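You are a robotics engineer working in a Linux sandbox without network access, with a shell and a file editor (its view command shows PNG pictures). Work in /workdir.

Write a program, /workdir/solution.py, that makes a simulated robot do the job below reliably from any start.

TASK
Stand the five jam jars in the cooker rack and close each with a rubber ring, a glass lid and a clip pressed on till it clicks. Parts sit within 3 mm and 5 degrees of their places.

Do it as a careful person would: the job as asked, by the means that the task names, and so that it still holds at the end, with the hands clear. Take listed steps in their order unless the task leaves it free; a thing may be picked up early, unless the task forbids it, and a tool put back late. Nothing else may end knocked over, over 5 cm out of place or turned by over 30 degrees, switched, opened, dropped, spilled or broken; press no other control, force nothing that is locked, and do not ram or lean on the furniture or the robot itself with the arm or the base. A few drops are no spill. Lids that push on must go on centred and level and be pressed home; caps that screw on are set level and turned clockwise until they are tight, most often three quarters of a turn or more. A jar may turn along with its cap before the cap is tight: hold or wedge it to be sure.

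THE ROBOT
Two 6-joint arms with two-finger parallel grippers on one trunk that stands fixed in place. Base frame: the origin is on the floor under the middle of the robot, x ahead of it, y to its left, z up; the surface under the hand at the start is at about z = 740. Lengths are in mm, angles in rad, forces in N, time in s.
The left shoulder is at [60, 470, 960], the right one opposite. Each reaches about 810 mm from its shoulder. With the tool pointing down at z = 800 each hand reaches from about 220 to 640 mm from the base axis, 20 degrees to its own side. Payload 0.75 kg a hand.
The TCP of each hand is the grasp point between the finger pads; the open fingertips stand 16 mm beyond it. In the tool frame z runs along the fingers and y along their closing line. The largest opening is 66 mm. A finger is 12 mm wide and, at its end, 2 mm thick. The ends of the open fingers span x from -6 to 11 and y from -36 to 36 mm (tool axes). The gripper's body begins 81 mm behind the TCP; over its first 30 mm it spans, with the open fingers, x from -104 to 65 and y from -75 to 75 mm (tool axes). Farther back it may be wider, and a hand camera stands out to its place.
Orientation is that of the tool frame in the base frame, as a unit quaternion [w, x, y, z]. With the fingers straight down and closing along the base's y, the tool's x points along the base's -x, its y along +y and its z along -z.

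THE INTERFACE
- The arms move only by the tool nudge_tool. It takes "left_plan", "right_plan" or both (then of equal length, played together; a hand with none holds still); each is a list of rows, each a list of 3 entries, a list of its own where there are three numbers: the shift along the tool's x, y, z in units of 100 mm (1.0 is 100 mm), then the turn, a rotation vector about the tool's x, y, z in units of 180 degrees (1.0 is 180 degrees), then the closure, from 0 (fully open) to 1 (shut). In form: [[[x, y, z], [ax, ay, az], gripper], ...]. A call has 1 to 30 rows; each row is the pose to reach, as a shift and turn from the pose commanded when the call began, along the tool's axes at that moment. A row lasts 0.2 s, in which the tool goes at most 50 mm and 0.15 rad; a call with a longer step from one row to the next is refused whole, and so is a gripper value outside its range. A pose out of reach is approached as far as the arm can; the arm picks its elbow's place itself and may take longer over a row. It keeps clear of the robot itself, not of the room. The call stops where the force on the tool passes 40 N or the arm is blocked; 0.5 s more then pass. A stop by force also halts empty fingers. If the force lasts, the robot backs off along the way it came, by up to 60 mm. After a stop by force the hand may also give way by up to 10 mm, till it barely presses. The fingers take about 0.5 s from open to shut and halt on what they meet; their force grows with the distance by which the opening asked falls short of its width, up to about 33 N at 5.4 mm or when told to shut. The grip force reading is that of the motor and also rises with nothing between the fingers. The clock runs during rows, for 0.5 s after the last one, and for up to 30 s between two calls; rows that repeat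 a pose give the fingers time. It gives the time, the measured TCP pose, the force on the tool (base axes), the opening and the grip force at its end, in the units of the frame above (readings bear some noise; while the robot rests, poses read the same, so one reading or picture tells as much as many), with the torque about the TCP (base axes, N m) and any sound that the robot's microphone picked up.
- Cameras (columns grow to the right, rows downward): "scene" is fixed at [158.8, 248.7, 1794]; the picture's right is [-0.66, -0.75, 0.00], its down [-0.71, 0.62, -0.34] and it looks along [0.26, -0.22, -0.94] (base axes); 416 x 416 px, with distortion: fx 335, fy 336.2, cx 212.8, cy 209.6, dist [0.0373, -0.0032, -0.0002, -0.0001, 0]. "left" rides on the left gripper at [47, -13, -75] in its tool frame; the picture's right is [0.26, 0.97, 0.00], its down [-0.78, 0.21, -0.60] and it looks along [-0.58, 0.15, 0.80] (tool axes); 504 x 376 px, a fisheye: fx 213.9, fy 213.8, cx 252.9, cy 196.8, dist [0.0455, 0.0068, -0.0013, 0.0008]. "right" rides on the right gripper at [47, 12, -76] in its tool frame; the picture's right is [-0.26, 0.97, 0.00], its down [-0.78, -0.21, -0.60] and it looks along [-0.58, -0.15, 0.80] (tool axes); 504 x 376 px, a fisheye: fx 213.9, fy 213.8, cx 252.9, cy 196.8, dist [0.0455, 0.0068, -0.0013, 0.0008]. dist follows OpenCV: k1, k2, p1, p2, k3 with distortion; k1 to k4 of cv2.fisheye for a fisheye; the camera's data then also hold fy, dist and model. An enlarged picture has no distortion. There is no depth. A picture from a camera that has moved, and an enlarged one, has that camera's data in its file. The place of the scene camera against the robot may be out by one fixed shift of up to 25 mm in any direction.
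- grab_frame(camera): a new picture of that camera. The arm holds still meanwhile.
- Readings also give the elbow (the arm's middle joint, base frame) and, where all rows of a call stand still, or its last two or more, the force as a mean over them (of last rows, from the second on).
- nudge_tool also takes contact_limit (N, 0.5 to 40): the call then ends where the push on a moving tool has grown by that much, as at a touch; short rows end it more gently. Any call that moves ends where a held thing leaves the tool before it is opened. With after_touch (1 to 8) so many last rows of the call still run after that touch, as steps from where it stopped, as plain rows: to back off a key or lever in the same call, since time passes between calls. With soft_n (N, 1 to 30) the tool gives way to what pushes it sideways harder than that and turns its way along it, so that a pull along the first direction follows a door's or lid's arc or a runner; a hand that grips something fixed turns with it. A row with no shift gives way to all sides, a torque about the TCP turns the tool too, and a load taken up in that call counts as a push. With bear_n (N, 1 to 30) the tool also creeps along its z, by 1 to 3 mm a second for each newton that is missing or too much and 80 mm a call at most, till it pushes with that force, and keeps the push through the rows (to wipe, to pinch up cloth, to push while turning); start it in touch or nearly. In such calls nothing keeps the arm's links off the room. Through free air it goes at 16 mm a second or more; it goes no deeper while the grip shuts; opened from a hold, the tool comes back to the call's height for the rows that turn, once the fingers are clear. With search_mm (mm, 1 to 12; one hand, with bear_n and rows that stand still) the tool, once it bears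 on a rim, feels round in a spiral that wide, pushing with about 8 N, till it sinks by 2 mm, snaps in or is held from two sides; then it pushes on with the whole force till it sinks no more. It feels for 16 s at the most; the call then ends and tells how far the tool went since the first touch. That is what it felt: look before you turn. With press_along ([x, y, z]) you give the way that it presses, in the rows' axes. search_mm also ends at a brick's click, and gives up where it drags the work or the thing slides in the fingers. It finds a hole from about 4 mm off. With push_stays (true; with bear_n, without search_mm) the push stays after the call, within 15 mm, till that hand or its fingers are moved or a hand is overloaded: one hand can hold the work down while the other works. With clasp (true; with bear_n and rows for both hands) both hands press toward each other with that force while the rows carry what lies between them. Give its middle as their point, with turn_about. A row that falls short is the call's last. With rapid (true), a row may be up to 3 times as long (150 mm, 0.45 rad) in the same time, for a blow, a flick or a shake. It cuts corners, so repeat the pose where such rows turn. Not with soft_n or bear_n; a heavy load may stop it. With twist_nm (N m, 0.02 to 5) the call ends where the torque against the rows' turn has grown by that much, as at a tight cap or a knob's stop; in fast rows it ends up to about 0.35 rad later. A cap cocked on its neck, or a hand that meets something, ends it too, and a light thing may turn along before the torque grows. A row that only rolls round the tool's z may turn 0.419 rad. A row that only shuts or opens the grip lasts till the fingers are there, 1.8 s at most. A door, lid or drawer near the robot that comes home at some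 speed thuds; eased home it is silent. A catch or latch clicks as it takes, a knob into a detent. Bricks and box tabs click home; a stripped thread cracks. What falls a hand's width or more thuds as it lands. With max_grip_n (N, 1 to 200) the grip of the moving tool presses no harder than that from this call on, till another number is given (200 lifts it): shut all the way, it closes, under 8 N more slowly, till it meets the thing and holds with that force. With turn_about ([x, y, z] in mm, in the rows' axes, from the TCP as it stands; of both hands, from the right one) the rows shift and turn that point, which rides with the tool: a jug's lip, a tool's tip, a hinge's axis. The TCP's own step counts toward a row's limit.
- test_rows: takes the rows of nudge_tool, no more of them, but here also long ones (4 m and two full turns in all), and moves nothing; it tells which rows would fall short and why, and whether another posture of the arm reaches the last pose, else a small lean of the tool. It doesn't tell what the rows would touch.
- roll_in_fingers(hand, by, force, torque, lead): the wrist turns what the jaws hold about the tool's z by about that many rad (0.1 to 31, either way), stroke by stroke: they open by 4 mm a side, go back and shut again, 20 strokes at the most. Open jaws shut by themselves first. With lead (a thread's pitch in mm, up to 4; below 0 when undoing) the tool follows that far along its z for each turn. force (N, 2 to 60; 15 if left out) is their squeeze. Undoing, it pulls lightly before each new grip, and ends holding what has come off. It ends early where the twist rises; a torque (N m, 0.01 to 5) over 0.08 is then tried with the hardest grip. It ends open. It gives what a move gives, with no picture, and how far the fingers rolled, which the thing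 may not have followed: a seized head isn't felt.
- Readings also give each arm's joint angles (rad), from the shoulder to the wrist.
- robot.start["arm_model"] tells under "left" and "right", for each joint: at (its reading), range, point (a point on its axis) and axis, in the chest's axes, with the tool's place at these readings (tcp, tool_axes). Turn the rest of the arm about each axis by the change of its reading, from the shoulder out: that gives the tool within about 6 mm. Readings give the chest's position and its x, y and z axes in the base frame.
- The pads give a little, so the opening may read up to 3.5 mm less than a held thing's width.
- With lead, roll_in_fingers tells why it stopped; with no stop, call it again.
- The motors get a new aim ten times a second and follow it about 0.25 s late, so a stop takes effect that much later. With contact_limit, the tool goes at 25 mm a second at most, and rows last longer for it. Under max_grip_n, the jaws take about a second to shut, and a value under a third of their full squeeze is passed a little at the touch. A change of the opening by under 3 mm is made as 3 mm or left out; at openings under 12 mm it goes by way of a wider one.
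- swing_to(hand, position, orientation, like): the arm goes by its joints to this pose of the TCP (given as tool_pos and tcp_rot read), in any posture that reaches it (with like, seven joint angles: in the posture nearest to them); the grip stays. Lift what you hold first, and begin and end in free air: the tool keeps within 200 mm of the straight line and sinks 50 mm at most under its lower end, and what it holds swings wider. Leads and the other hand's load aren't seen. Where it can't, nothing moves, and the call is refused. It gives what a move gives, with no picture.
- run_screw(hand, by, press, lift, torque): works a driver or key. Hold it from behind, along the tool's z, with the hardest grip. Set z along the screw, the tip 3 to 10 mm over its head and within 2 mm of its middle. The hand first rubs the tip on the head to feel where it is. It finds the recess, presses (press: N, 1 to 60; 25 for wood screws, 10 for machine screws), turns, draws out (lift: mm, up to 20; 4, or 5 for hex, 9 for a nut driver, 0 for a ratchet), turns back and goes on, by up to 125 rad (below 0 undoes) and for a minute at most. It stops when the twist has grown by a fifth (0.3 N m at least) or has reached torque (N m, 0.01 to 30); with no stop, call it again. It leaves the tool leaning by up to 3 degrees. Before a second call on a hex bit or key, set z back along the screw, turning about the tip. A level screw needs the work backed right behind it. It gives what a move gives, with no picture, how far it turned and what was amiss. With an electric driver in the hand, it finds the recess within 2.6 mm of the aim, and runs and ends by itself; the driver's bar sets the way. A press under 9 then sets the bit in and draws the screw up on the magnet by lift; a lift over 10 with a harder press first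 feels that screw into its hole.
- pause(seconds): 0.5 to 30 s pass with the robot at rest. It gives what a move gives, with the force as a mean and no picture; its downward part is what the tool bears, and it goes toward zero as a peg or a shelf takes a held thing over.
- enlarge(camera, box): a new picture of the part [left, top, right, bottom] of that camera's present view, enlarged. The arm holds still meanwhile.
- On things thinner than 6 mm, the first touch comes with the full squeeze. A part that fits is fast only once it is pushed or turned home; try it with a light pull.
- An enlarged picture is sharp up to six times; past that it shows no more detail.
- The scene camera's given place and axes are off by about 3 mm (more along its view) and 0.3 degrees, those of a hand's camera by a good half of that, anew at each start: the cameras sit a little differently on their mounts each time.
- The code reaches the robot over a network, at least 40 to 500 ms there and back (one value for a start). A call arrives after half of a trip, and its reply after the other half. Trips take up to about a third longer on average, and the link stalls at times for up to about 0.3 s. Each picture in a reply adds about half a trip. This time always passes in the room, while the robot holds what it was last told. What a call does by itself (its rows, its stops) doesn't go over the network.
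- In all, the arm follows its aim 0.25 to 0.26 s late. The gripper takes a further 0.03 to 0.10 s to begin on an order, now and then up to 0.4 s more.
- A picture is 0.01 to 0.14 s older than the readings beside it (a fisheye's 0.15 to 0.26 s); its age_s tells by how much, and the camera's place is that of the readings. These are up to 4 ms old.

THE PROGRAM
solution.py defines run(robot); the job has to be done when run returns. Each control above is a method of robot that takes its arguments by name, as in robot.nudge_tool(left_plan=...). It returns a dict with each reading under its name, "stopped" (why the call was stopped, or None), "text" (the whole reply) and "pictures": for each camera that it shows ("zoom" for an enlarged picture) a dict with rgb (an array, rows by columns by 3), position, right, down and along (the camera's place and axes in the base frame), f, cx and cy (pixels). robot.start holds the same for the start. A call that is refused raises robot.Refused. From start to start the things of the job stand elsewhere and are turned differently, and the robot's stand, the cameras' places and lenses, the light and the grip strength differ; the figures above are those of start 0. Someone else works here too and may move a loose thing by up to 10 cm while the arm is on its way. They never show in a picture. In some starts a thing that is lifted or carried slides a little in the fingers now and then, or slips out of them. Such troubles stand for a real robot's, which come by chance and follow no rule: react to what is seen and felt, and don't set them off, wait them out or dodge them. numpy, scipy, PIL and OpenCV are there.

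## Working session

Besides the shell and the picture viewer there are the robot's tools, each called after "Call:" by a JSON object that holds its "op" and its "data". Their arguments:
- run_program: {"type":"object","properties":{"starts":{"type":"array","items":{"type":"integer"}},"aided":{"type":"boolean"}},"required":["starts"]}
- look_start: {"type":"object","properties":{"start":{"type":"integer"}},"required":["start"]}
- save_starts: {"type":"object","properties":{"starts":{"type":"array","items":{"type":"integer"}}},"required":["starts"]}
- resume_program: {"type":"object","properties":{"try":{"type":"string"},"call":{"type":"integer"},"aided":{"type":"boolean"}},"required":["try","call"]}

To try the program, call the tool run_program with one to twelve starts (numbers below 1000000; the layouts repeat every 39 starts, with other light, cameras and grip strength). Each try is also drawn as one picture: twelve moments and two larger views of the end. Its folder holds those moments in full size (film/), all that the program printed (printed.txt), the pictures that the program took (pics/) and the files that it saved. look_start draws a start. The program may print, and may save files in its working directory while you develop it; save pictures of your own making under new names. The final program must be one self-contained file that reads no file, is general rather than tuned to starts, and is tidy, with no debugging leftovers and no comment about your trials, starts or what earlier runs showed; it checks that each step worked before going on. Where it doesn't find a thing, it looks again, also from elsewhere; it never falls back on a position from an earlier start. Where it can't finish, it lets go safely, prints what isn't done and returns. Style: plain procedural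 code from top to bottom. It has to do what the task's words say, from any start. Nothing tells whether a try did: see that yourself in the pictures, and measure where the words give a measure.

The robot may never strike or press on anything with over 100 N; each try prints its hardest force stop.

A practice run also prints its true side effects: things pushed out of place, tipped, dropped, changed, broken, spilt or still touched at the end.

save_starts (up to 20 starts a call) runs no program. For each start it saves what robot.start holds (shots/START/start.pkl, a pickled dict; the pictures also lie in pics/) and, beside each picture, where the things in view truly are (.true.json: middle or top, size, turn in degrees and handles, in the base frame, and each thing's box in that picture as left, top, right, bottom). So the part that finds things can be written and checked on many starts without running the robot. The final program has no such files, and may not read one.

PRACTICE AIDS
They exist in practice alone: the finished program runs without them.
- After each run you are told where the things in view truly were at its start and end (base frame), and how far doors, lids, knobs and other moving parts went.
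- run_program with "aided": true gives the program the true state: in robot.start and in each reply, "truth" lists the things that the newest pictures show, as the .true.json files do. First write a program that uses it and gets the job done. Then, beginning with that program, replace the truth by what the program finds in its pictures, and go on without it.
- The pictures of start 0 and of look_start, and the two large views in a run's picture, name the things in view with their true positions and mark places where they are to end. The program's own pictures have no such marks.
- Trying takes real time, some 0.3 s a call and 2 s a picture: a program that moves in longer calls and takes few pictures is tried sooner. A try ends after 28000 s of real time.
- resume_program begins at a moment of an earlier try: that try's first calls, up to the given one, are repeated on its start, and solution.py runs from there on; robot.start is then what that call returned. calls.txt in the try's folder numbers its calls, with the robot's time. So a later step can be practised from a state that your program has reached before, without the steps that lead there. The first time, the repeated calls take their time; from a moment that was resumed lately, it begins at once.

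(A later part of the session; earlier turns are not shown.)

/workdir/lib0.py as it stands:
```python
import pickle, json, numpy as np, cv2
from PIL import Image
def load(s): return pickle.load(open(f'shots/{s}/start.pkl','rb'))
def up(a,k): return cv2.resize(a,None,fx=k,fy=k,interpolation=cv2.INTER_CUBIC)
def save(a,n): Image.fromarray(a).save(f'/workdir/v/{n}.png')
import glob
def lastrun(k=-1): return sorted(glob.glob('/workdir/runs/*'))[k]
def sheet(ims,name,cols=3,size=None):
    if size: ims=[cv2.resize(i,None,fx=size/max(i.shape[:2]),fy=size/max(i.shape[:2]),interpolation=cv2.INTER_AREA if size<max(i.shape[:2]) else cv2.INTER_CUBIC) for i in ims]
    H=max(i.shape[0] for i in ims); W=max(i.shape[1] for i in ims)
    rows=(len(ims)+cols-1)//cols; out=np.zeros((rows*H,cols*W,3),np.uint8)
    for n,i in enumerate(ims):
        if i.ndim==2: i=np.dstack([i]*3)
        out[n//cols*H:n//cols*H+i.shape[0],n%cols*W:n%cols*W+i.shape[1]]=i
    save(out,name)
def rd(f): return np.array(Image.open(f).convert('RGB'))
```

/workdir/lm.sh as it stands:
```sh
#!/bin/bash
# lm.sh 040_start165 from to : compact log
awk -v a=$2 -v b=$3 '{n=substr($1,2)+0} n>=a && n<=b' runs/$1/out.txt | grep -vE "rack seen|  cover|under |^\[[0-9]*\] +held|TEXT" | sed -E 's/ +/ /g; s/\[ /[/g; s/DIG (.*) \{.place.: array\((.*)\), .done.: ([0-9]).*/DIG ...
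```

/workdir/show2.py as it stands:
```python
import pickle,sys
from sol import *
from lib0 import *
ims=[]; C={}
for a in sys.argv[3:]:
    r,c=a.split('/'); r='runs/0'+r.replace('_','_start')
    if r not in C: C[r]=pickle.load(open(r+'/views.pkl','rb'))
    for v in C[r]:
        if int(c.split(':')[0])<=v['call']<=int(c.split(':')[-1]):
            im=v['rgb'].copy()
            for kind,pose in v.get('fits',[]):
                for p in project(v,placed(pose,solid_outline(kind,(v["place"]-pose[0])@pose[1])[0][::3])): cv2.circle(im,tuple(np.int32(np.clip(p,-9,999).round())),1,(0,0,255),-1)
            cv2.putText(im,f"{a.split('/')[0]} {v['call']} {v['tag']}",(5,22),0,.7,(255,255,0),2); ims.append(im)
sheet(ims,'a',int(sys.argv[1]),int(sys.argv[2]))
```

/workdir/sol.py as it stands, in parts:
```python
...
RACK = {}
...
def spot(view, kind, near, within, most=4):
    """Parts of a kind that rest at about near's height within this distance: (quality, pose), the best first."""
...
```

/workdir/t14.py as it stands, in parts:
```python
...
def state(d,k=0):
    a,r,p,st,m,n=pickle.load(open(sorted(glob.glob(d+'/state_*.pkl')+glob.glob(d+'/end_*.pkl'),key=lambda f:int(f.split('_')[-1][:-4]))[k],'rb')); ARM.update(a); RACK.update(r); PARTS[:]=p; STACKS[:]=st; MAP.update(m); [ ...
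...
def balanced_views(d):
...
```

View /workdir/v/a.png

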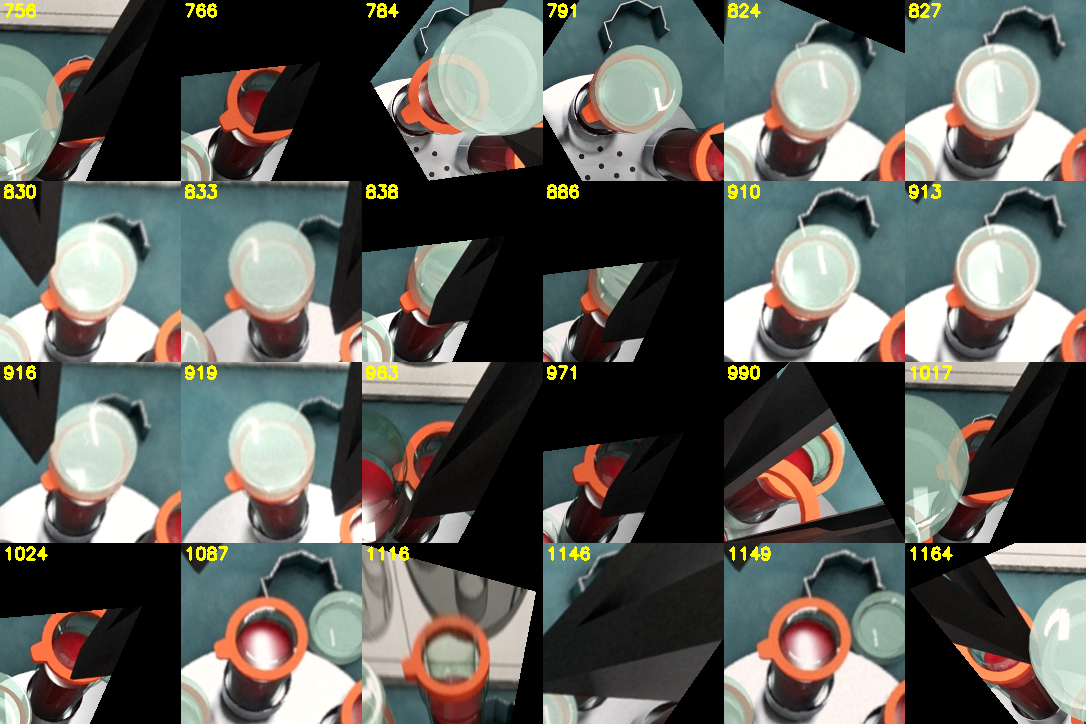

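```bash
cd /workdir && ./lm.sh 040_start161 729 1873 | grep -v "sight lid 0.0" | grep -vE "grip .* miss|down True" | cut -c1-110 | head -90
```

```text
[729] INJECT [509.7 -45.4 748. ]
[731] PUT FAILED 0.0
[751] sight lid 0.66 [0.4 -1.4 1.8] deg [-8.8 16.3 -0.1]
[751] MOVE lid right 32 66 28.29 [480.8 -38.2 749.8] -> [562. -52.9 810. ] seat
[755] sight lid 0.68 [1.8 1. -4.2] deg [-12.1 12. -2.6]
[761] NOT GRIPPED [5.5 2.2 21. ] F [2.8 0.6 17. ]
[767] DIG lid [482.7 -37.2 745.5] stack [515.7, 19.4, 748. ] done 3
[767] MOVE lid left 32 66 4.38 [515.7 19.4 810. ] -> [450. 320. 740.] relay
[773] sight lid 0.91 [0.1 0. 1. ] deg [-0. -0. -120.]
[795] sight lid 0.82 [0.3 -2. 0.1] deg [0. 0. 0.]
[795] MOVE ring right 20 32 1.18 [515.7 19.4 808. ] -> [515.7 19.4 808. ] seat
[802] sight ring 1.05 [-0.1 0. 0.4] deg [0. 0. 0.]
[824] sight ring 1.05 [1. 0.4 0.1] deg [0. 0. 0.]
[824] DIG lid [482.7 -37.2 745.5] stack [427.9, -1.9, 748. ] done 2
[824] MOVE ring right 0 32 7.47 [427.9 -1.9 808. ] -> [330. -140. 740.] relay
[829] sight ring 1.01 [-4. -1.7 0.4] deg [0. 0. 0.]
[848] sight ring 1.01 [-0.7 4.5 0.1] deg [0. 0. 0.]
[848] MOVE jar right 20 66 3.16 [427.9 -1.9 748. ] -> [330. 80. 740.] relay
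[853] sight jar 0.88 [-1.8 -0.6 0.4] deg [0. 0. 0.]
[872] sight jar 0.85 [-0.5 -0.1 0.1] deg [0. 0. 180.]
[1113] MOVE jar right 20 66 0.07 [329.5 79.9 740.1] -> [427.9 -1.9 748. ] seat
[1119] sight jar 0.85 [-0.2 0.1 0.5] deg [0. 0. 0.]
[1139] sight jar 0.89 [1.1 -0.1 -0.1] deg [0. 0. 0.]
[1139] MOVE ring right 0 32 2.25 [329.3 -135.5 740.1] -> [428.3 -2.4 808. ] seat
[1144] sight ring 1.02 [0.1 0. 0.3] deg [0. 0. 0.]
[1166] sight ring 1.01 [0.9 0.7 0.5] deg [0. 0. 0.]
[1166] MOVE lid right 32 66 0.87 [317.7 -257.3 740. ] -> [516.4 22.8 810. ] seat
[1171] sight lid 0.89 [0.6 0.6 -0.1] deg [0. 0. 0.]
[1191] sight lid 0.94 [0.2 0. 0.1] deg [0. 0. 0.]
[1191] MOVE lid right 32 66 0.82 [423.4 -247. 740. ] -> [562. -52.9 810. ] seat
[1196] sight lid 0.88 [-0.2 0. -0.1] deg [0. 0. 0.]
[1210] RING GONE
[1210] PUT FAILED 54.0
[1223] sight lid 0.89 [1.6 1.6 0. ] deg [0. 0. 0.]
[1240] sight lid 0.65 [1.2 -1.3 0.2] deg [-8.5 15.4 -0.5]
[1240] NO MOVE ring []
[1243] stray 0.97 [483.5 -37.2 757.7]
[1249] sight ring 0.97 [-0.4 -0.2 -0.5] deg [-10.5 18.5 0.1]
[1252] DIG lid [481.7 -38.3 748.2] stack [516.4, 22.8, 748. ] done 3
[1252] MOVE lid left 32 66 4.36 [516.4 22.8 810. ] -> [490. 140. 740.] relay
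[1258] sight lid 0.9 [0. 0.5 1.4] deg [-0. -0. -120.]
[1275] sight lid 0.77 [0.2 -2.3 0.1] deg [-0. -0. -150.]
[1275] MOVE ring right 20 32 6.56 [516.4 22.8 808. ] -> [562. -52.9 808. ] seat
[1282] sight ring 1.05 [-0.6 -1.3 0.5] deg [0. 0. 0.]
[1304] sight ring 1.02 [-0.5 0.4 -0. ] deg [0. 0. 0.]
[1304] MOVE jar left 32 66 4.33 [516.4 22.8 748. ] -> [330. -100. 740.] relay
[1311] sight jar 0.84 [-0.1 0.2 0.9] deg [0. 0. 0.]
[1331] sight jar 0.81 [0.6 -0.3 -0.1] deg [-0. -0. -150.]
[1574] MOVE jar left 32 66 0.68 [330.6 -100.3 739.9] -> [516.4 22.8 748. ] seat
[1578] sight jar 0.76 [0.4 -0. 0.3] deg [-0. -0. -150.]
[1601] sight jar 0.83 [0.9 -0.9 0.3] deg [-0. -0. -120.]
[1601] MOVE ring right 8 17 25.99 [483.1 -37.3 757.3] -> [350. -220. 740.] relay
[1608] sight ring 0.97 [0.5 0.6 1. ] deg [-9.7 18.2 -0.1]
[1629] sight ring 1.01 [1.5 0.5 -0. ] deg [0. 0. 0.]
[1629] MOVE ring right 20 32 1.29 [563.1 -52.1 808. ] -> [516.5 19.1 808. ] seat
[1634] sight ring 1.02 [0.1 -0.1 0.3] deg [0. 0. 0.]
[1645] STOP stopped in row 5 (right hand): the held thing left the tool; the commanded pose is now the measure
[1645] PUT FAILED 0.0
[1651] stray 0.16 [489.8 -137.5 741. ]
[1654] stray 0.43 [565.1 85.8 796.6]
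[1662] sight ring 1.02 [30.1 42.6 -54.8] deg [0. 0. 0.]
[1662] MOVE ring right 32 32 3.47 [351.5 -219.5 740. ] -> [516.5 19.1 808. ] seat
[1668] sight ring 1.02 [0.2 0. 0.2] deg [0. 0. 0.]
[1689] sight ring 1.02 [0.6 0. 0.7] deg [0. 0. 0.]
[1689] MOVE lid left 32 66 0.69 [490.2 137.7 740.1] -> [517.1 19.5 810. ] seat
[1696] sight lid 0.76 [0.3 0.1 0.1] deg [-0. -0. -150.]
[1715] sight lid 0.92 [-0.7 -1.2 -0. ] deg [-0. -0. -120.]
[1715] MOVE lid right 20 66 0.73 [424.8 -245.4 739.9] -> [429. -1.6 810. ] seat
[1721] sight lid 0.84 [-0.2 0.8 0.1] deg [0. 0. 0.]
[1739] sight lid 0.97 [0.6 0.2 -0.2] deg [0. 0. 135.]
[1739] MOVE lid right 20 66 0.29 [407.2 -435.1 740. ] -> [504.5 -124.1 810. ] seat
[1744] sight lid 0.89 [1.5 -1.3 -0. ] deg [0. 0. 0.]
[1763] sight lid 0.94 [0.1 0.8 0.1] deg [0. 0. 135.]
[1763] MOVE lid left 32 66 1.12 [450.3 318. 740.1] -> [423.2 -94.3 810. ] seat
[1770] sight lid 0.8 [0.2 0.2 0.1] deg [0. 0. 0.]
[1791] sight lid 0.9 [-0.2 -0.2 0.4] deg [-0. -0. -135.]
[1791] MOVE ring left 32 17 11.41 [595.2 128.4 741.7] -> [290. 80. 740.] relay
[1796] sight ring 1.02 [0.6 1.3 -0.5] deg [0. 0. 0.]
[1819] sight ring 1.02 [-0.4 -0.6 -0.5] deg [0. 0. 0.]
[1819] MOVE ring right 32 32 5.29 [289.6 79.4 739.5] -> [562. -52.9 808. ] seat
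[1826] sight ring 1.02 [-0.3 -0.8 1. ] deg [0. 0. 0.]
[1850] sight ring 1.03 [1.1 0.1 -0.3] deg [0. 0. 0.]
[1850] NO MOVE lid []
[1861] sight lid 0.59 [0.2 0.7 1.6] deg [0. 0. 0.]
[1861] NO MOVE lid [array([469.6, -39.5, 749.6])]
[1871] sight lid 0.58 [0.3 0.6 1.4] deg [0. 0. 0.]
[1873] kept end
[1873] real 2613.45 cpu 343.59
[1873] DONE [2, 3, 3, 3, 3]
```

```bash
cd /workdir && for r in "160 317 720" "163 432 860"; do set -- $r; echo == $1; ./lm.sh 040_start$1 $2 $3 | grep -v "sight lid 0.0" | grep -vE "grip (jar|lid).* miss|down True|sight jar|stray" | cut -c1-100; done
```

```text
== 160
[317] INJECT [414.7 -56.3 748. ]
[319] PUT FAILED 0.0
[333] sight ring 1.02 [-0.8 -0.7 1.7] deg [0. 0. 0.]
[336] MOVE ring right 20 17 36.25 [410.4 -53.4 747.5] -> [330. -300. 740.] relay
[340] sight ring 1.02 [0.3 0.4 0.1] deg [0. 0. 0.]
[347] NOT GRIPPED [0.8 4.6 14.1] F [-1.3 -0.1 11.8]
[354] MOVE ring right 20 17 36.84 [410.7 -53. 747.6] -> [330. -300. 740.] relay
[358] sight ring 1.02 [-0.6 -0. -0.7] deg [0. 0. 0.]
[364] grip ring 0.0 miss [2.1 3. 5.6] F [-3.2 -4.9 3. ] 14.36
[364] NOT GRIPPED [2.1 3. 5.6] F [-3.2 -4.9 3. ]
[377] sight ring 1.03 [-0.7 -0.7 2.6] deg [0. 0. 0.]
[380] DIG ring [407.7 -48.6 747.8] stack [352.8, -87.2, 748. ] done 1
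[380] MOVE jar left 20 66 3.39 [352.8 -87.2 748. ] -> [490. 140. 740.] relay
[421] sight ring 1.02 [-0.3 -0.5 2.5] deg [0. 0. 0.]
[424] MOVE ring right 20 17 11.38 [408. -48.5 747.6] -> [330. -300. 740.] relay
[428] sight ring 1.01 [0. 0.2 0.8] deg [0. 0. 0.]
[436] grip ring 5.0 miss [1.5 1.3 2.1] F [-1.7 -2.1 5.3] 13.68
[450] sight ring 1.03 [2.9 1.8 -0. ] deg [0. 0. 0.]
[450] MOVE jar left 20 66 0.19 [491.2 140.1 740.1] -> [352.8 -87.2 748. ] seat
[481] MOVE ring right 20 32 1.07 [430.1 -364.2 760. ] -> [490.3 -51. 808. ] seat
[488] sight ring 1.02 [0.1 0.1 -0.3] deg [0. 0. 0.]
[494] grip ring 12.4 miss [0.1 0.6 -1.6] F [0.3 0.2 1.1] 12.78
[510] sight ring 1.03 [0.8 -0.1 0.4] deg [0. 0. 0.]
[510] MOVE ring right 8 32 0.65 [446.6 -280.1 760. ] -> [358.8 2.2 808. ] seat
[515] sight ring 1.02 [0.5 0.2 -0.4] deg [0. 0. 0.]
[523] grip ring 12.2 miss [-0.8 -0.8 -0.3] F [-0.8 -0.4 1.5] 12.43
[538] sight ring 1.01 [-0.9 0.6 -0. ] deg [0. 0. 0.]
[538] MOVE ring right 8 32 0.77 [497.5 -422.6 760. ] -> [434.3 -117.9 808. ] seat
[543] sight ring 1.02 [1.4 0.6 -0.6] deg [0. 0. 0.]
[549] grip ring 12.4 miss [-0.3 -1. -1.2] F [-0.5 -0.3 3. ] 12.8
[554] INJECT [426.1 -74.6 748. ]
[556] PUT FAILED 0.0
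[571] sight ring 1.02 [-0.2 0. 0.1] deg [0. 0. 0.]
[574] DIG ring [422.5 -40.9 746.7] stack [444.6, 24.4, 748. ] done 2
[574] MOVE ring right 20 32 4.13 [444.6 24.4 808. ] -> [351.5 -85.4 808. ] seat
[578] sight ring 0.97 [5.8 4.8 3.6] deg [-1.4 10.8 -0.1]
[582] MOVE ring right 20 32 3.92 [450.4 29.2 811.6] -> [351.5 -85.4 808. ] seat
[586] sight ring 0.97 [1. -1. 0.7] deg [-1.7 10.7 -0.1]
[595] grip ring 12.4 miss [1.2 1. -0.5] F [2.3 2.7 4.5] 13.56
[612] sight ring 1.03 [0.9 -1.3 0.4] deg [0. 0. 0.]
[612] MOVE jar left 20 66 3.33 [444.6 24.4 748. ] -> [490. 140. 740.] relay
[649] sight ring 1.05 [-0.4 -0.3 1.1] deg [0. 0. 0.]
[652] DIG ring [422.7 -40.9 746.7] stack [494.1, -51. , 748. ] done 2
[652] MOVE ring right 20 32 4.4 [494.1 -51. 808. ] -> [434.3 -117.9 808. ] seat
[656] sight ring 1.03 [0.1 -0. 0.4] deg [0. 0. 0.]
[662] grip ring 11.6 miss [-1.2 1.2 -0.1] F [-1.6 -1.3 2. ] 12.37
[677] sight ring 1.04 [0.6 -0.8 0.5] deg [0. 0. 0.]
[677] MOVE jar right 20 66 3.38 [494.1 -51. 748. ] -> [310. 80. 740.] relay
[712] sight ring 1.05 [-0.2 -0.2 0.4] deg [0. 0. 0.]
[715] MOVE ring left 32 17 11.52 [422.6 -41.1 747.4] -> [510. 320. 740.] relay
== 163
[432] INJECT [445.3 84.5 748. ]
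[434] PUT FAILED 0.0
[451] sight ring 0.99 [1.2 1.2 -3. ] deg [0. 0. 0.]
[454] DIG ring [477.2 62.7 745.9] stack [428.9, 19.8, 748. ] done 1
[454] MOVE jar left 20 66 3.24 [428.9 19.8 748. ] -> [330. 0. 740.] relay
[479] upset jar 0.55 [36.3 18.1 21.3] deg [97.5 52. -117. ]
[489] sight ring 1.0 [0.3 0.4 -0.2] deg [0. 0. 0.]
[492] DIG ring [477.3 62.3 745.2] stack [428.9, 111.4, 748. ] done 2
[492] MOVE ring left 20 32 3.54 [428.9 111.4 808. ] -> [512.7 -6.9 808. ] seat
[496] sight ring 1.02 [-0.1 0.1 0.4] deg [0. 0. 0.]
[502] grip ring 11.7 miss [-0.5 0.1 -0.4] F [1.2 -2.5 5.1] 12.84
[518] sight ring 1.02 [0.9 -1. 0.3] deg [0. 0. 0.]
[518] MOVE jar left 20 66 3.35 [428.9 111.4 748. ] -> [390. -60. 740.] relay
[551] sight ring 1.02 [0.4 0.4 -1.9] deg [0. 0. 0.]
[554] DIG ring [477.1 62.6 745.9] stack [512.7, -6.9, 748. ] done 1
[554] MOVE jar left 20 66 0.16 [329.8 0.5 739.8] -> [428.9 19.8 748. ] seat
[581] MOVE jar left 20 66 0.34 [389.1 -61.2 739.3] -> [428.9 111.4 748. ] seat
[611] MOVE ring left 20 32 0.71 [513.7 -8. 808. ] -> [428.3 110.2 808. ] seat
[616] sight ring 1.01 [0. 0.2 0.3] deg [0. 0. 0.]
[622] grip ring 11.6 miss [-0.3 0.4 -1.2] F [-2.1 2.5 2.6] 12.71
[627] INJECT [404.8 38.1 748. ]
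[629] PUT FAILED 0.0
[645] sight ring 1.03 [-1.8 3.2 -2. ] deg [0. 0. 0.]
[648] MOVE ring left 20 17 7.64 [379.6 54.7 751.3] -> [510. 300. 740.] relay
[652] sight ring 1.02 [1.5 -0.8 -3.8] deg [0. 0. 0.]
[660] grip ring 4.3 miss [-0. -1.1 1.7] F [-0.8 1.4 1.6] 13.04
[675] sight ring 1.02 [1.8 -1.6 0.8] deg [0. 0. 0.]
[675] DIG ring [477.1 62.6 745.9] stack [430. , 19.9, 748. ] done 1
[675] MOVE jar left 20 66 3.23 [430. 19.9 748. ] -> [330. 0. 740.] relay
[708] sight ring 1.02 [-0.1 1.4 1.7] deg [0. 0. 0.]
[711] DIG ring [477.2 62.9 746.6] stack [428.3, 110.2, 748. ] done 1
[711] MOVE jar left 20 66 3.34 [428.3 110.2 748. ] -> [390. -60. 740.] relay
[743] sight ring 1.03 [0.5 1.5 0. ] deg [0. 0. 0.]
[746] DIG ring [477.6 62.9 745.6] stack [513.7, -8. , 748. ] done 1
[746] MOVE jar right 20 66 3.68 [513.7 -8. 748. ] -> [330. 80. 740.] relay
[782] sight ring 1.02 [0.6 0.7 -2.3] deg [0. 0. 0.]
[785] MOVE ring left 20 17 9.75 [476.7 63.2 747.6] -> [490. 380. 740.] relay
[789] sight ring 1.02 [1. 0.1 0.1] deg [0. 0. 0.]
[797] grip ring 5.2 miss [1.1 -0.3 3.3] F [-2. 2.6 4.7] 13.34
[798] STOP stopped in row 3 (left hand): the held thing left the tool; the commanded pose is now the
[798] PUT FAILED 0.0
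[811] sight ring 1.03 [0.4 1.2 -1.9] deg [0. 0. 0.]
[814] MOVE ring left 20 17 9.84 [473.7 61.7 747.1] -> [490. 380. 740.] relay
[818] sight ring 1.02 [0.8 0.2 1. ] deg [0. 0. 0.]
[826] grip ring 5.1 miss [0.1 0.3 2.9] F [-4.3 4.5 7.6] 12.96
[827] STOP stopped in row 5 (left hand): the held thing left the tool; the commanded pose is now the
[827] PUT FAILED 0.0
[840] sight ring 1.02 [1.6 -0.3 -2.2] deg [0. 0. 0.]
[843] MOVE ring left 8 17 9.72 [470.4 66.3 747.6] -> [450. 400. 740.] relay
[847] sight ring 1.01 [0.8 0.9 0.3] deg [0. 0. 0.]
[853] grip ring 4.8 miss [0.8 -1.4 2.6] F [-2.2 2.1 4.6] 12.9
```

```bash
cd /workdir && for r in "162 564 620" "164 280 330" "164 418 800" ; do set -- $r; echo == $1; ./lm.sh 040_start$1 $2 $3 | grep -v "sight lid 0.0" | grep -vE "grip (jar|lid).* miss|down True|sight jar|stray" | cut -c1-100; done;  OMP_NUM_THREADS=1 timeout 200 python3 show2.py 4 380 40_162/570:590
```

```text
== 162
[564] INJECT [436. -19. 748.]
[566] PUT FAILED 0.0
== 164
[285] sight ring 1.04 [0.4 0.1 -0.6] deg [0. 0. 0.]
[292] grip ring 0.0 miss [0.3 0.1 1.1] F [-3.2 -1.2 1.8] 12.97
[292] NOT GRIPPED [0.3 0.1 1.1] F [-3.2 -1.2 1.8]
[305] sight ring 1.02 [1.9 -0.2 -5.5] deg [0. 0. 0.]
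[308] BOARD MOVED
== 164
[418] INJECT [608.9 -4.4 748. ]
[420] PUT FAILED 0.0
[435] sight ring 1.04 [-0. 0. -0.2] deg [0. 0. 0.]
[438] DIG ring [582.3 -6.4 747.1] stack [594.8, 46.8, 748. ] done 2
[438] MOVE ring right 32 32 7.07 [594.8 46.8 808. ] -> [490.1 -56.1 808. ] seat
[442] sight ring 1.03 [-0.1 -0. -0.2] deg [0. 0. 0.]
[449] grip ring 10.9 miss [-0.2 0.4 -0.8] F [1.7 1.6 2.5] 12.96
[464] sight ring 0.97 [-3.1 -0.7 2.4] deg [0.8 -6.4 0. ]
[464] MOVE jar left 32 66 4.25 [594.8 46.8 748. ] -> [370. -100. 740.] relay
[503] sight ring 1.05 [-0.3 -0.1 0.8] deg [0. 0. 0.]
[506] DIG ring [582.4 -6.1 747.2] stack [633.6, -31.8, 748. ] done 1
[506] MOVE jar right 43 66 7.31 [633.6 -31.8 748. ] -> [410. 100. 740.] relay
[542] sight ring 1.04 [-0.1 -0.1 -0.2] deg [0. 0. 0.]
[545] DIG ring [582.2 -6.6 747.7] stack [574. , -93.2, 748. ] done 1
[545] MOVE jar right 20 66 3.65 [574. -93.2 748. ] -> [450. -140. 740.] relay
[570] upset jar 0.55 [15.7 -33. 20.6] deg [-69.8 60.5 78.7]
[580] sight ring 1.04 [-0.2 0.2 0.2] deg [0. 0. 0.]
[583] MOVE ring right 48 17 37.16 [581.6 -6.6 748.5] -> [350. -180. 740.] relay
[587] sight ring 1.03 [1.4 0.5 -0.6] deg [0. 0. 0.]
[595] grip ring 0.0 miss [0.9 -1. 4.7] F [2. 0.8 4.1] 12.48
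[595] NOT GRIPPED [0.9 -1. 4.7] F [2. 0.8 4.1]
[608] sight ring 1.04 [0.1 0.6 -0.8] deg [0. 0. 0.]
[611] MOVE ring right 48 17 36.85 [582. -6.5 748.5] -> [350. -180. 740.] relay
[615] sight ring 1.02 [0.8 0.9 -0.7] deg [0. 0. 0.]
[621] grip ring 0.0 miss [0.3 0.3 6.2] F [-0.2 -0.2 0.8] 12.71
[621] NOT GRIPPED [0.3 0.3 6.2] F [-0.2 -0.2 0.8]
[634] sight ring 1.04 [-0.9 -0.6 1. ] deg [0. 0. 0.]
[637] DIG ring [577.5 -6.8 747.1] stack [503.9, 31.6, 748. ] done 1
[637] MOVE jar left 20 66 3.26 [503.9 31.6 748. ] -> [510. 140. 740.] relay
[673] sight ring 1.03 [-0.3 -0.6 0.4] deg [0. 0. 0.]
[676] MOVE ring left 32 17 11.64 [577.5 -6.9 747.2] -> [430. 380. 740.] relay
[682] sight ring 1.02 [-0. 0.6 0.8] deg [0. 0. 0.]
[688] grip ring 4.5 miss [-1.1 -0.7 2.5] F [-6. 4.6 4.4] 13.33
[702] sight ring 1.02 [-0.5 0.8 0.7] deg [0. 0. 0.]
[702] MOVE jar right 20 66 0.31 [369.8 -98.9 739.7] -> [574. -93.2 748. ] seat
[733] MOVE jar right 43 66 2.16 [409.8 99.8 740. ] -> [633.6 -31.8 748. ] seat
[763] MOVE jar left 32 66 0.62 [511.2 137.5 740. ] -> [594.8 46.8 748. ] seat
[786] down False miss [-2.9 2.1 14.7] F [-6.6 5.3 -0.8] 54.9
```

View /workdir/v/a.png

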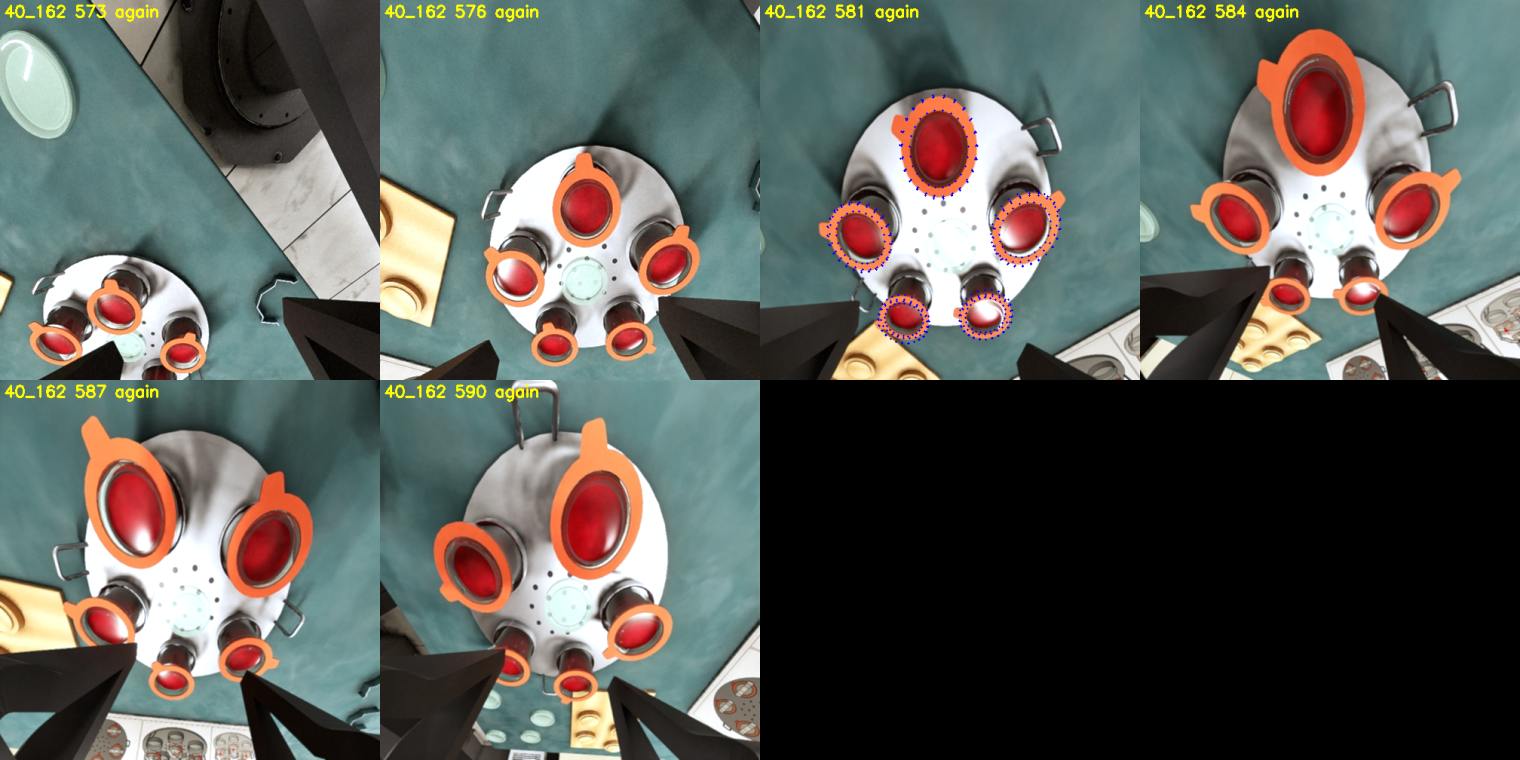

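```bash
cd /workdir && ./lm.sh 040_start164 763 2134 | grep -v "sight lid 0.0" | grep -vE "grip (jar|lid|ring 1).* miss|down True|sight jar|stray|sight ring 1.0" | cut -c1-95 | head -100
```

```text
[763] MOVE jar left 32 66 0.62 [511.2 137.5 740. ] -> [594.8 46.8 748. ] seat
[786] down False miss [-2.9 2.1 14.7] F [-6.6 5.3 -0.8] 54.9
[803] MOVE jar left 32 66 0.5 [595.9 47.6 745.4] -> [594.8 46.8 748. ] seat
[828] MOVE jar right 32 66 0.67 [450.9 -140.1 739.1] -> [503.9 31.6 748. ] seat
[858] MOVE ring left 32 32 1.67 [488.4 -55.9 810.4] -> [595.9 46.5 808. ] seat
[889] MOVE ring right 32 32 5.47 [594.6 -364.3 760. ] -> [634.4 -30.8 808. ] seat
[920] MOVE ring right 20 32 0.77 [589.1 -278.3 760. ] -> [508.9 33.7 808. ] seat
[949] MOVE ring right 20 32 1.58 [670.5 -404.5 760. ] -> [576. -93.3 808. ] seat
[979] MOVE ring left 43 32 4.9 [429.5 380.8 740.7] -> [490.1 -56.1 808. ] seat
[1005] STOP stopped in row 6 (left hand): the held thing left the tool; the commanded pose is n
[1005] down False miss [0.4 -0.7 3.2] F [1.1 -0.4 2.3] 0.0
[1006] PUT FAILED 0.0
[1025] MOVE ring right 8 17 9.43 [525.7 -99.7 765.1] -> [410. -120. 740.] relay
[1029] sight ring 0.99 [2.4 1.9 -3.2] deg [2.3 -22.6 -0.1]
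[1038] grip ring 5.0 miss [0.5 -0.4 0.2] F [0.3 -0.1 3.2] 13.15
[1053] MOVE ring right 0 32 2.19 [412.1 -118.8 741. ] -> [492.2 -55.5 808. ] seat
[1080] MOVE lid left 32 66 0.69 [367.6 -15.2 740. ] -> [600. 46.4 810. ] seat
[1087] sight lid 0.93 [-0.5 0.5 0. ] deg [0. 0. 0.]
[1096] INJECT [559.4 -21.4 748. ]
[1098] PUT FAILED 0.0
[1114] sight lid 0.68 [-0.3 0.7 0.1] deg [0. 0. 0.]
[1114] DIG lid [559.4 -18.2 748.1] stack [513.2, 34.7, 748. ] done 2
[1114] MOVE ring left 20 32 0.61 [513.2 34.7 808. ] -> [513.2 34.7 808. ] seat
[1143] MOVE lid right 43 66 3.22 [465.9 -354.4 740. ] -> [600. 46.4 810. ] seat
[1150] sight lid 0.9 [3.3 0.3 0.4] deg [0. 0. 0.]
[1170] sight lid 0.94 [-0.6 0.6 -0.1] deg [0. 0. -75.]
[1170] DIG lid [559.4 -18.2 748.1] stack [495.5, -52.1, 748. ] done 2
[1170] MOVE ring right 0 32 7.34 [495.5 -52.1 808. ] -> [510. -320. 740.] relay
[1194] MOVE jar right 20 66 3.35 [495.5 -52.1 748. ] -> [370. 40. 740.] relay
[1235] sight lid 0.51 [0.2 -1.4 2.5] deg [0. 0. 0.]
[1465] MOVE jar right 20 66 0.14 [370.3 39.6 740.5] -> [495.5 -52.1 748. ] seat
[1494] MOVE ring right 0 32 2.15 [511.6 -319.7 740.3] -> [494.6 -54.4 808. ] seat
[1522] MOVE lid right 43 66 1.6 [377.3 -275.8 740. ] -> [636.7 -32.5 810. ] seat
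[1527] sight lid 0.87 [-0.1 1.7 0.2] deg [0. 0. 0.]
[1548] sight lid 0.95 [0.6 -0.4 0.1] deg [0. 0. 120.]
[1548] MOVE lid right 32 66 0.65 [479.1 -230.9 740. ] -> [510.5 31.8 810. ] seat
[1555] sight lid 0.84 [3. -0. 0.7] deg [0. 0. 0.]
[1577] sight lid 0.94 [0.4 0.7 -0. ] deg [0. 0. -75.]
[1577] MOVE lid right 20 66 0.4 [374.1 -413. 740. ] -> [577.1 -94.5 810. ] seat
[1582] sight lid 0.92 [0.9 1.1 0.2] deg [0. 0. 0.]
[1601] down False miss [3.3 2.3 9.1] F [1.9 1.2 9.4] 54.9
[1611] down False miss [2.8 1.9 7.7] F [-1.6 -0.6 5.6] 54.9
[1621] down False miss [2.9 0.3 8.4] F [-5. -3.8 7.4] 54.9
[1622] PUT FAILED 54.9
[1634] sight lid 0.91 [4.3 0.9 -0.1] deg [0. 0. 0.]
[1645] sight lid 0.72 [-0.2 0.8 0. ] deg [0. 0. 0.]
[1645] DIG lid [560. -18.6 748. ] stack [495.2, -52.6, 748. ] done 2
[1645] MOVE ring right 0 32 7.36 [495.2 -52.6 808. ] -> [470. -220. 740.] relay
[1668] MOVE jar right 20 66 3.32 [495.2 -52.6 748. ] -> [370. 40. 740.] relay
[1704] sight lid 0.76 [0.1 1.5 0.1] deg [0. 0. 0.]
[1704] DIG lid [560.2 -18.7 748.1] stack [596.7, 46.6, 748. ] done 3
[1704] MOVE lid left 32 66 4.55 [596.7 46.6 810. ] -> [370. 120. 740.] relay
[1710] sight lid 0.97 [-0. 0.8 0.7] deg [0. 0. 0.]
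[1732] sight lid 0.92 [3.7 -2.9 0.1] deg [0. 0. 0.]
[1732] MOVE jar right 20 66 0.13 [370.5 38.8 740.5] -> [495.2 -52.6 748. ] seat
[1763] MOVE ring left 32 32 2.35 [596.7 46.6 808. ] -> [596.7 46.6 808. ] seat
[1794] MOVE ring right 0 32 2.16 [471.5 -220.1 740.6] -> [495.4 -53.7 808. ] seat
[1822] DIG lid [560.2 -18.7 748.1] stack [635.6, -32.2, 748. ] done 3
[1822] MOVE lid right 43 66 5.91 [635.6 -32.2 810. ] -> [350. -200. 740.] relay
[1829] sight lid 0.94 [-0.1 0.2 -0.2] deg [-0. -0. -166.5]
[1849] sight lid 0.9 [0.6 -0.3 0.5] deg [0. 0. 0.]
[1849] MOVE ring right 32 32 6.37 [635.6 -32.2 808. ] -> [635.6 -32.2 808. ] seat
[1879] MOVE lid left 32 66 1.63 [373.7 117.1 740.1] -> [596.9 46.3 810. ] seat
[1886] sight lid 0.91 [-0.2 0.2 0. ] deg [0. 0. -15.]
[1906] sight lid 0.98 [-0.5 -0.3 -0.1] deg [0. 0. 90.]
[1906] DIG lid [560.2 -18.7 748.1] stack [577.1, -94.5, 748. ] done 2
[1906] MOVE ring right 20 32 1.6 [577.1 -94.5 808. ] -> [577.1 -94.5 808. ] seat
[1913] sight ring 0.8 [-2. 2.5 -3.7] deg [0. 0. 0.]
[1919] grip ring 0.0 miss [-0.4 0.5 -0.1] F [0.2 0.6 1.4] 12.68
[1919] NOT GRIPPED [-0.4 0.5 -0.1] F [0.2 0.6 1.4]
[1932] sight ring 0.89 [-1.9 -0.4 1. ] deg [0. 0. 0.]
[1935] NO MOVE ring [array([633.1, -86.4, 741.2])]
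[1944] sight ring 0.89 [-3.9 -2.1 6.9] deg [0. 0. 0.]
[1947] MOVE lid right 43 66 2.81 [350.6 -200.3 740.5] -> [635.6 -32.9 810. ] seat
[1951] sight lid 0.9 [-0.2 0.1 0.2] deg [0. 0. 75.]
[1972] sight lid 0.93 [0.6 0.8 -0. ] deg [-0. -0. -165.]
[1972] DIG lid [560.2 -18.7 748.1] None
[1972] MOVE lid right -40 66 0.72 [379.3 -411.1 740.1] -> [410. -80. 782.] relay
[1979] sight lid 0.75 [0.9 -0.2 1. ] deg [0. 0. 0.]
[2008] MOVE lid right 32 66 1.71 [386.2 -106.8 740. ] -> [496. -54.2 810. ] seat
[2012] sight lid 0.8 [-0.2 1.1 1.9] deg [0. 0. 0.]
[2027] down False miss [1.2 1.5 6.4] F [-0.9 -1.3 5.1] 54.6
[2037] down False miss [1.2 2.4 6.4] F [-0.7 -0.1 5.4] 54.6
[2047] down False miss [1.8 1.6 5.9] F [0.4 -1.2 6.3] 54.6
[2048] PUT FAILED 54.6
[2061] sight lid 0.8 [0. 0.6 -0.4] deg [0. 0. 0.]
[2065] MOVE lid right -40 66 0.32 [386. -105.2 741.6] -> [470. -220. 782.] relay
[2069] sight lid 0.77 [0.6 0. 0.6] deg [0. 0. 0.]
[2078] SWING REFUSED [0.5 0.3 2.4 -0. -0.9 0. ]
[2096] MOVE lid right 43 66 2.03 [436.9 -233.6 740. ] -> [496. -54.2 810. ] seat
[2100] sight lid 0.89 [-0.4 1.7 0.1] deg [0. 0. 0.]
[2119] sight lid 0.93 [-0.4 -0.9 0.3] deg [0. 0. 75.]
[2119] DIG ring [630.9 -87.8 745.7] None
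[2119] NO MOVE ring [array([630.9, -87.8, 745.7])]
[2129] sight ring 0.89 [-1.8 -0.8 1.2] deg [0. 0. 0.]
[2134] kept end
[2134] real 3160.4 cpu 346.06
[2134] DONE [3, 3, 3, 3, 1]
```

```bash
cd /workdir && cat > t70.py <<'EOF'
from t14 import *
import sol
np.set_printoptions(precision=0,suppress=True,linewidth=200)
def vivid(view,k):
    rgb=cv2.GaussianBlur(np.float32(view['rgb']),(0,0),1.0); grey=rgb.mean(2,keepdims=True)
    return dict(view,rgb=np.uint8(np.clip(view['rgb']+(k-1)*(rgb-grey),0,255)))
hc=sol.has_colour
for d,calls in (('040_start162',(576,581,584,587,590)),('040_start161',(748,751,755,1858,1861,1871)),('040_start165',(830,833,834,920,924)),('039_start124',(691,1034,1039))):
  state('runs/'+d,-1); V={v['call']:v for v in balanced_views('runs/'+d)}
  for c in calls:
    if c not in V: continue
    v=V[c]; v['fingers']=np.float32(v['fingers']); sol.has_colour=lambda view,kind,pose: hc(v,kind,pose); o=[]
    for k in (1,3,5):
        o.append([(round(q,2),p[0][:2]) for q,p in spot(vivid(v,k),'lid',RACK['centre'],50,1)])
    print(d,c,*o,flush=True)
EOF
OMP_NUM_THREADS=1 timeout 500 python3 t70.py | sed 's/array//g'
```

```text
040_start162 576 [(0.73, ([466.,  19.]))] [(0.82, ([466.,  19.]))] [(0.9, ([466.,  19.]))]
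040_start162 581 [] [] []
040_start162 584 [] [(0.54, ([466.,  19.]))] [(0.74, ([466.,  19.]))]
040_start162 587 [] [] [(0.62, ([466.,  19.]))]
040_start162 590 [] [] [(0.69, ([467.,  20.]))]
040_start161 751 [] [(0.53, ([479., -37.]))] []
040_start161 755 [] [(0.52, ([483., -36.]))] []
040_start161 1861 [(0.57, ([470., -39.]))] [(0.69, ([470., -39.]))] [(0.74, ([470., -39.]))]
040_start161 1871 [(0.53, ([470., -40.]))] [(0.67, ([470., -40.]))] [(0.7, ([470., -40.]))]
040_start165 830 [] [] []
040_start165 833 [(0.6, ([465., 146.]))] [(0.63, ([464., 146.]))] [(0.74, ([464., 146.]))]
040_start165 834 [(0.63, ([464., 147.]))] [(0.69, ([464., 147.]))] [(0.78, ([464., 147.]))]
040_start165 920 [(0.61, ([464., 147.]))] [(0.67, ([464., 147.]))] [(0.75, ([464., 147.]))]
040_start165 924 [(0.56, ([464., 147.]))] [(0.68, ([464., 147.]))] [(0.73, ([464., 147.]))]
039_start124 691 [] [] []
039_start124 1034 [(0.67, ([508.,  58.]))] [(0.76, ([508.,  58.]))] [(0.78, ([508.,  58.]))]
039_start124 1039 [] [(0.66, ([452., 110.]))] [(0.68, ([452., 110.]))]
```

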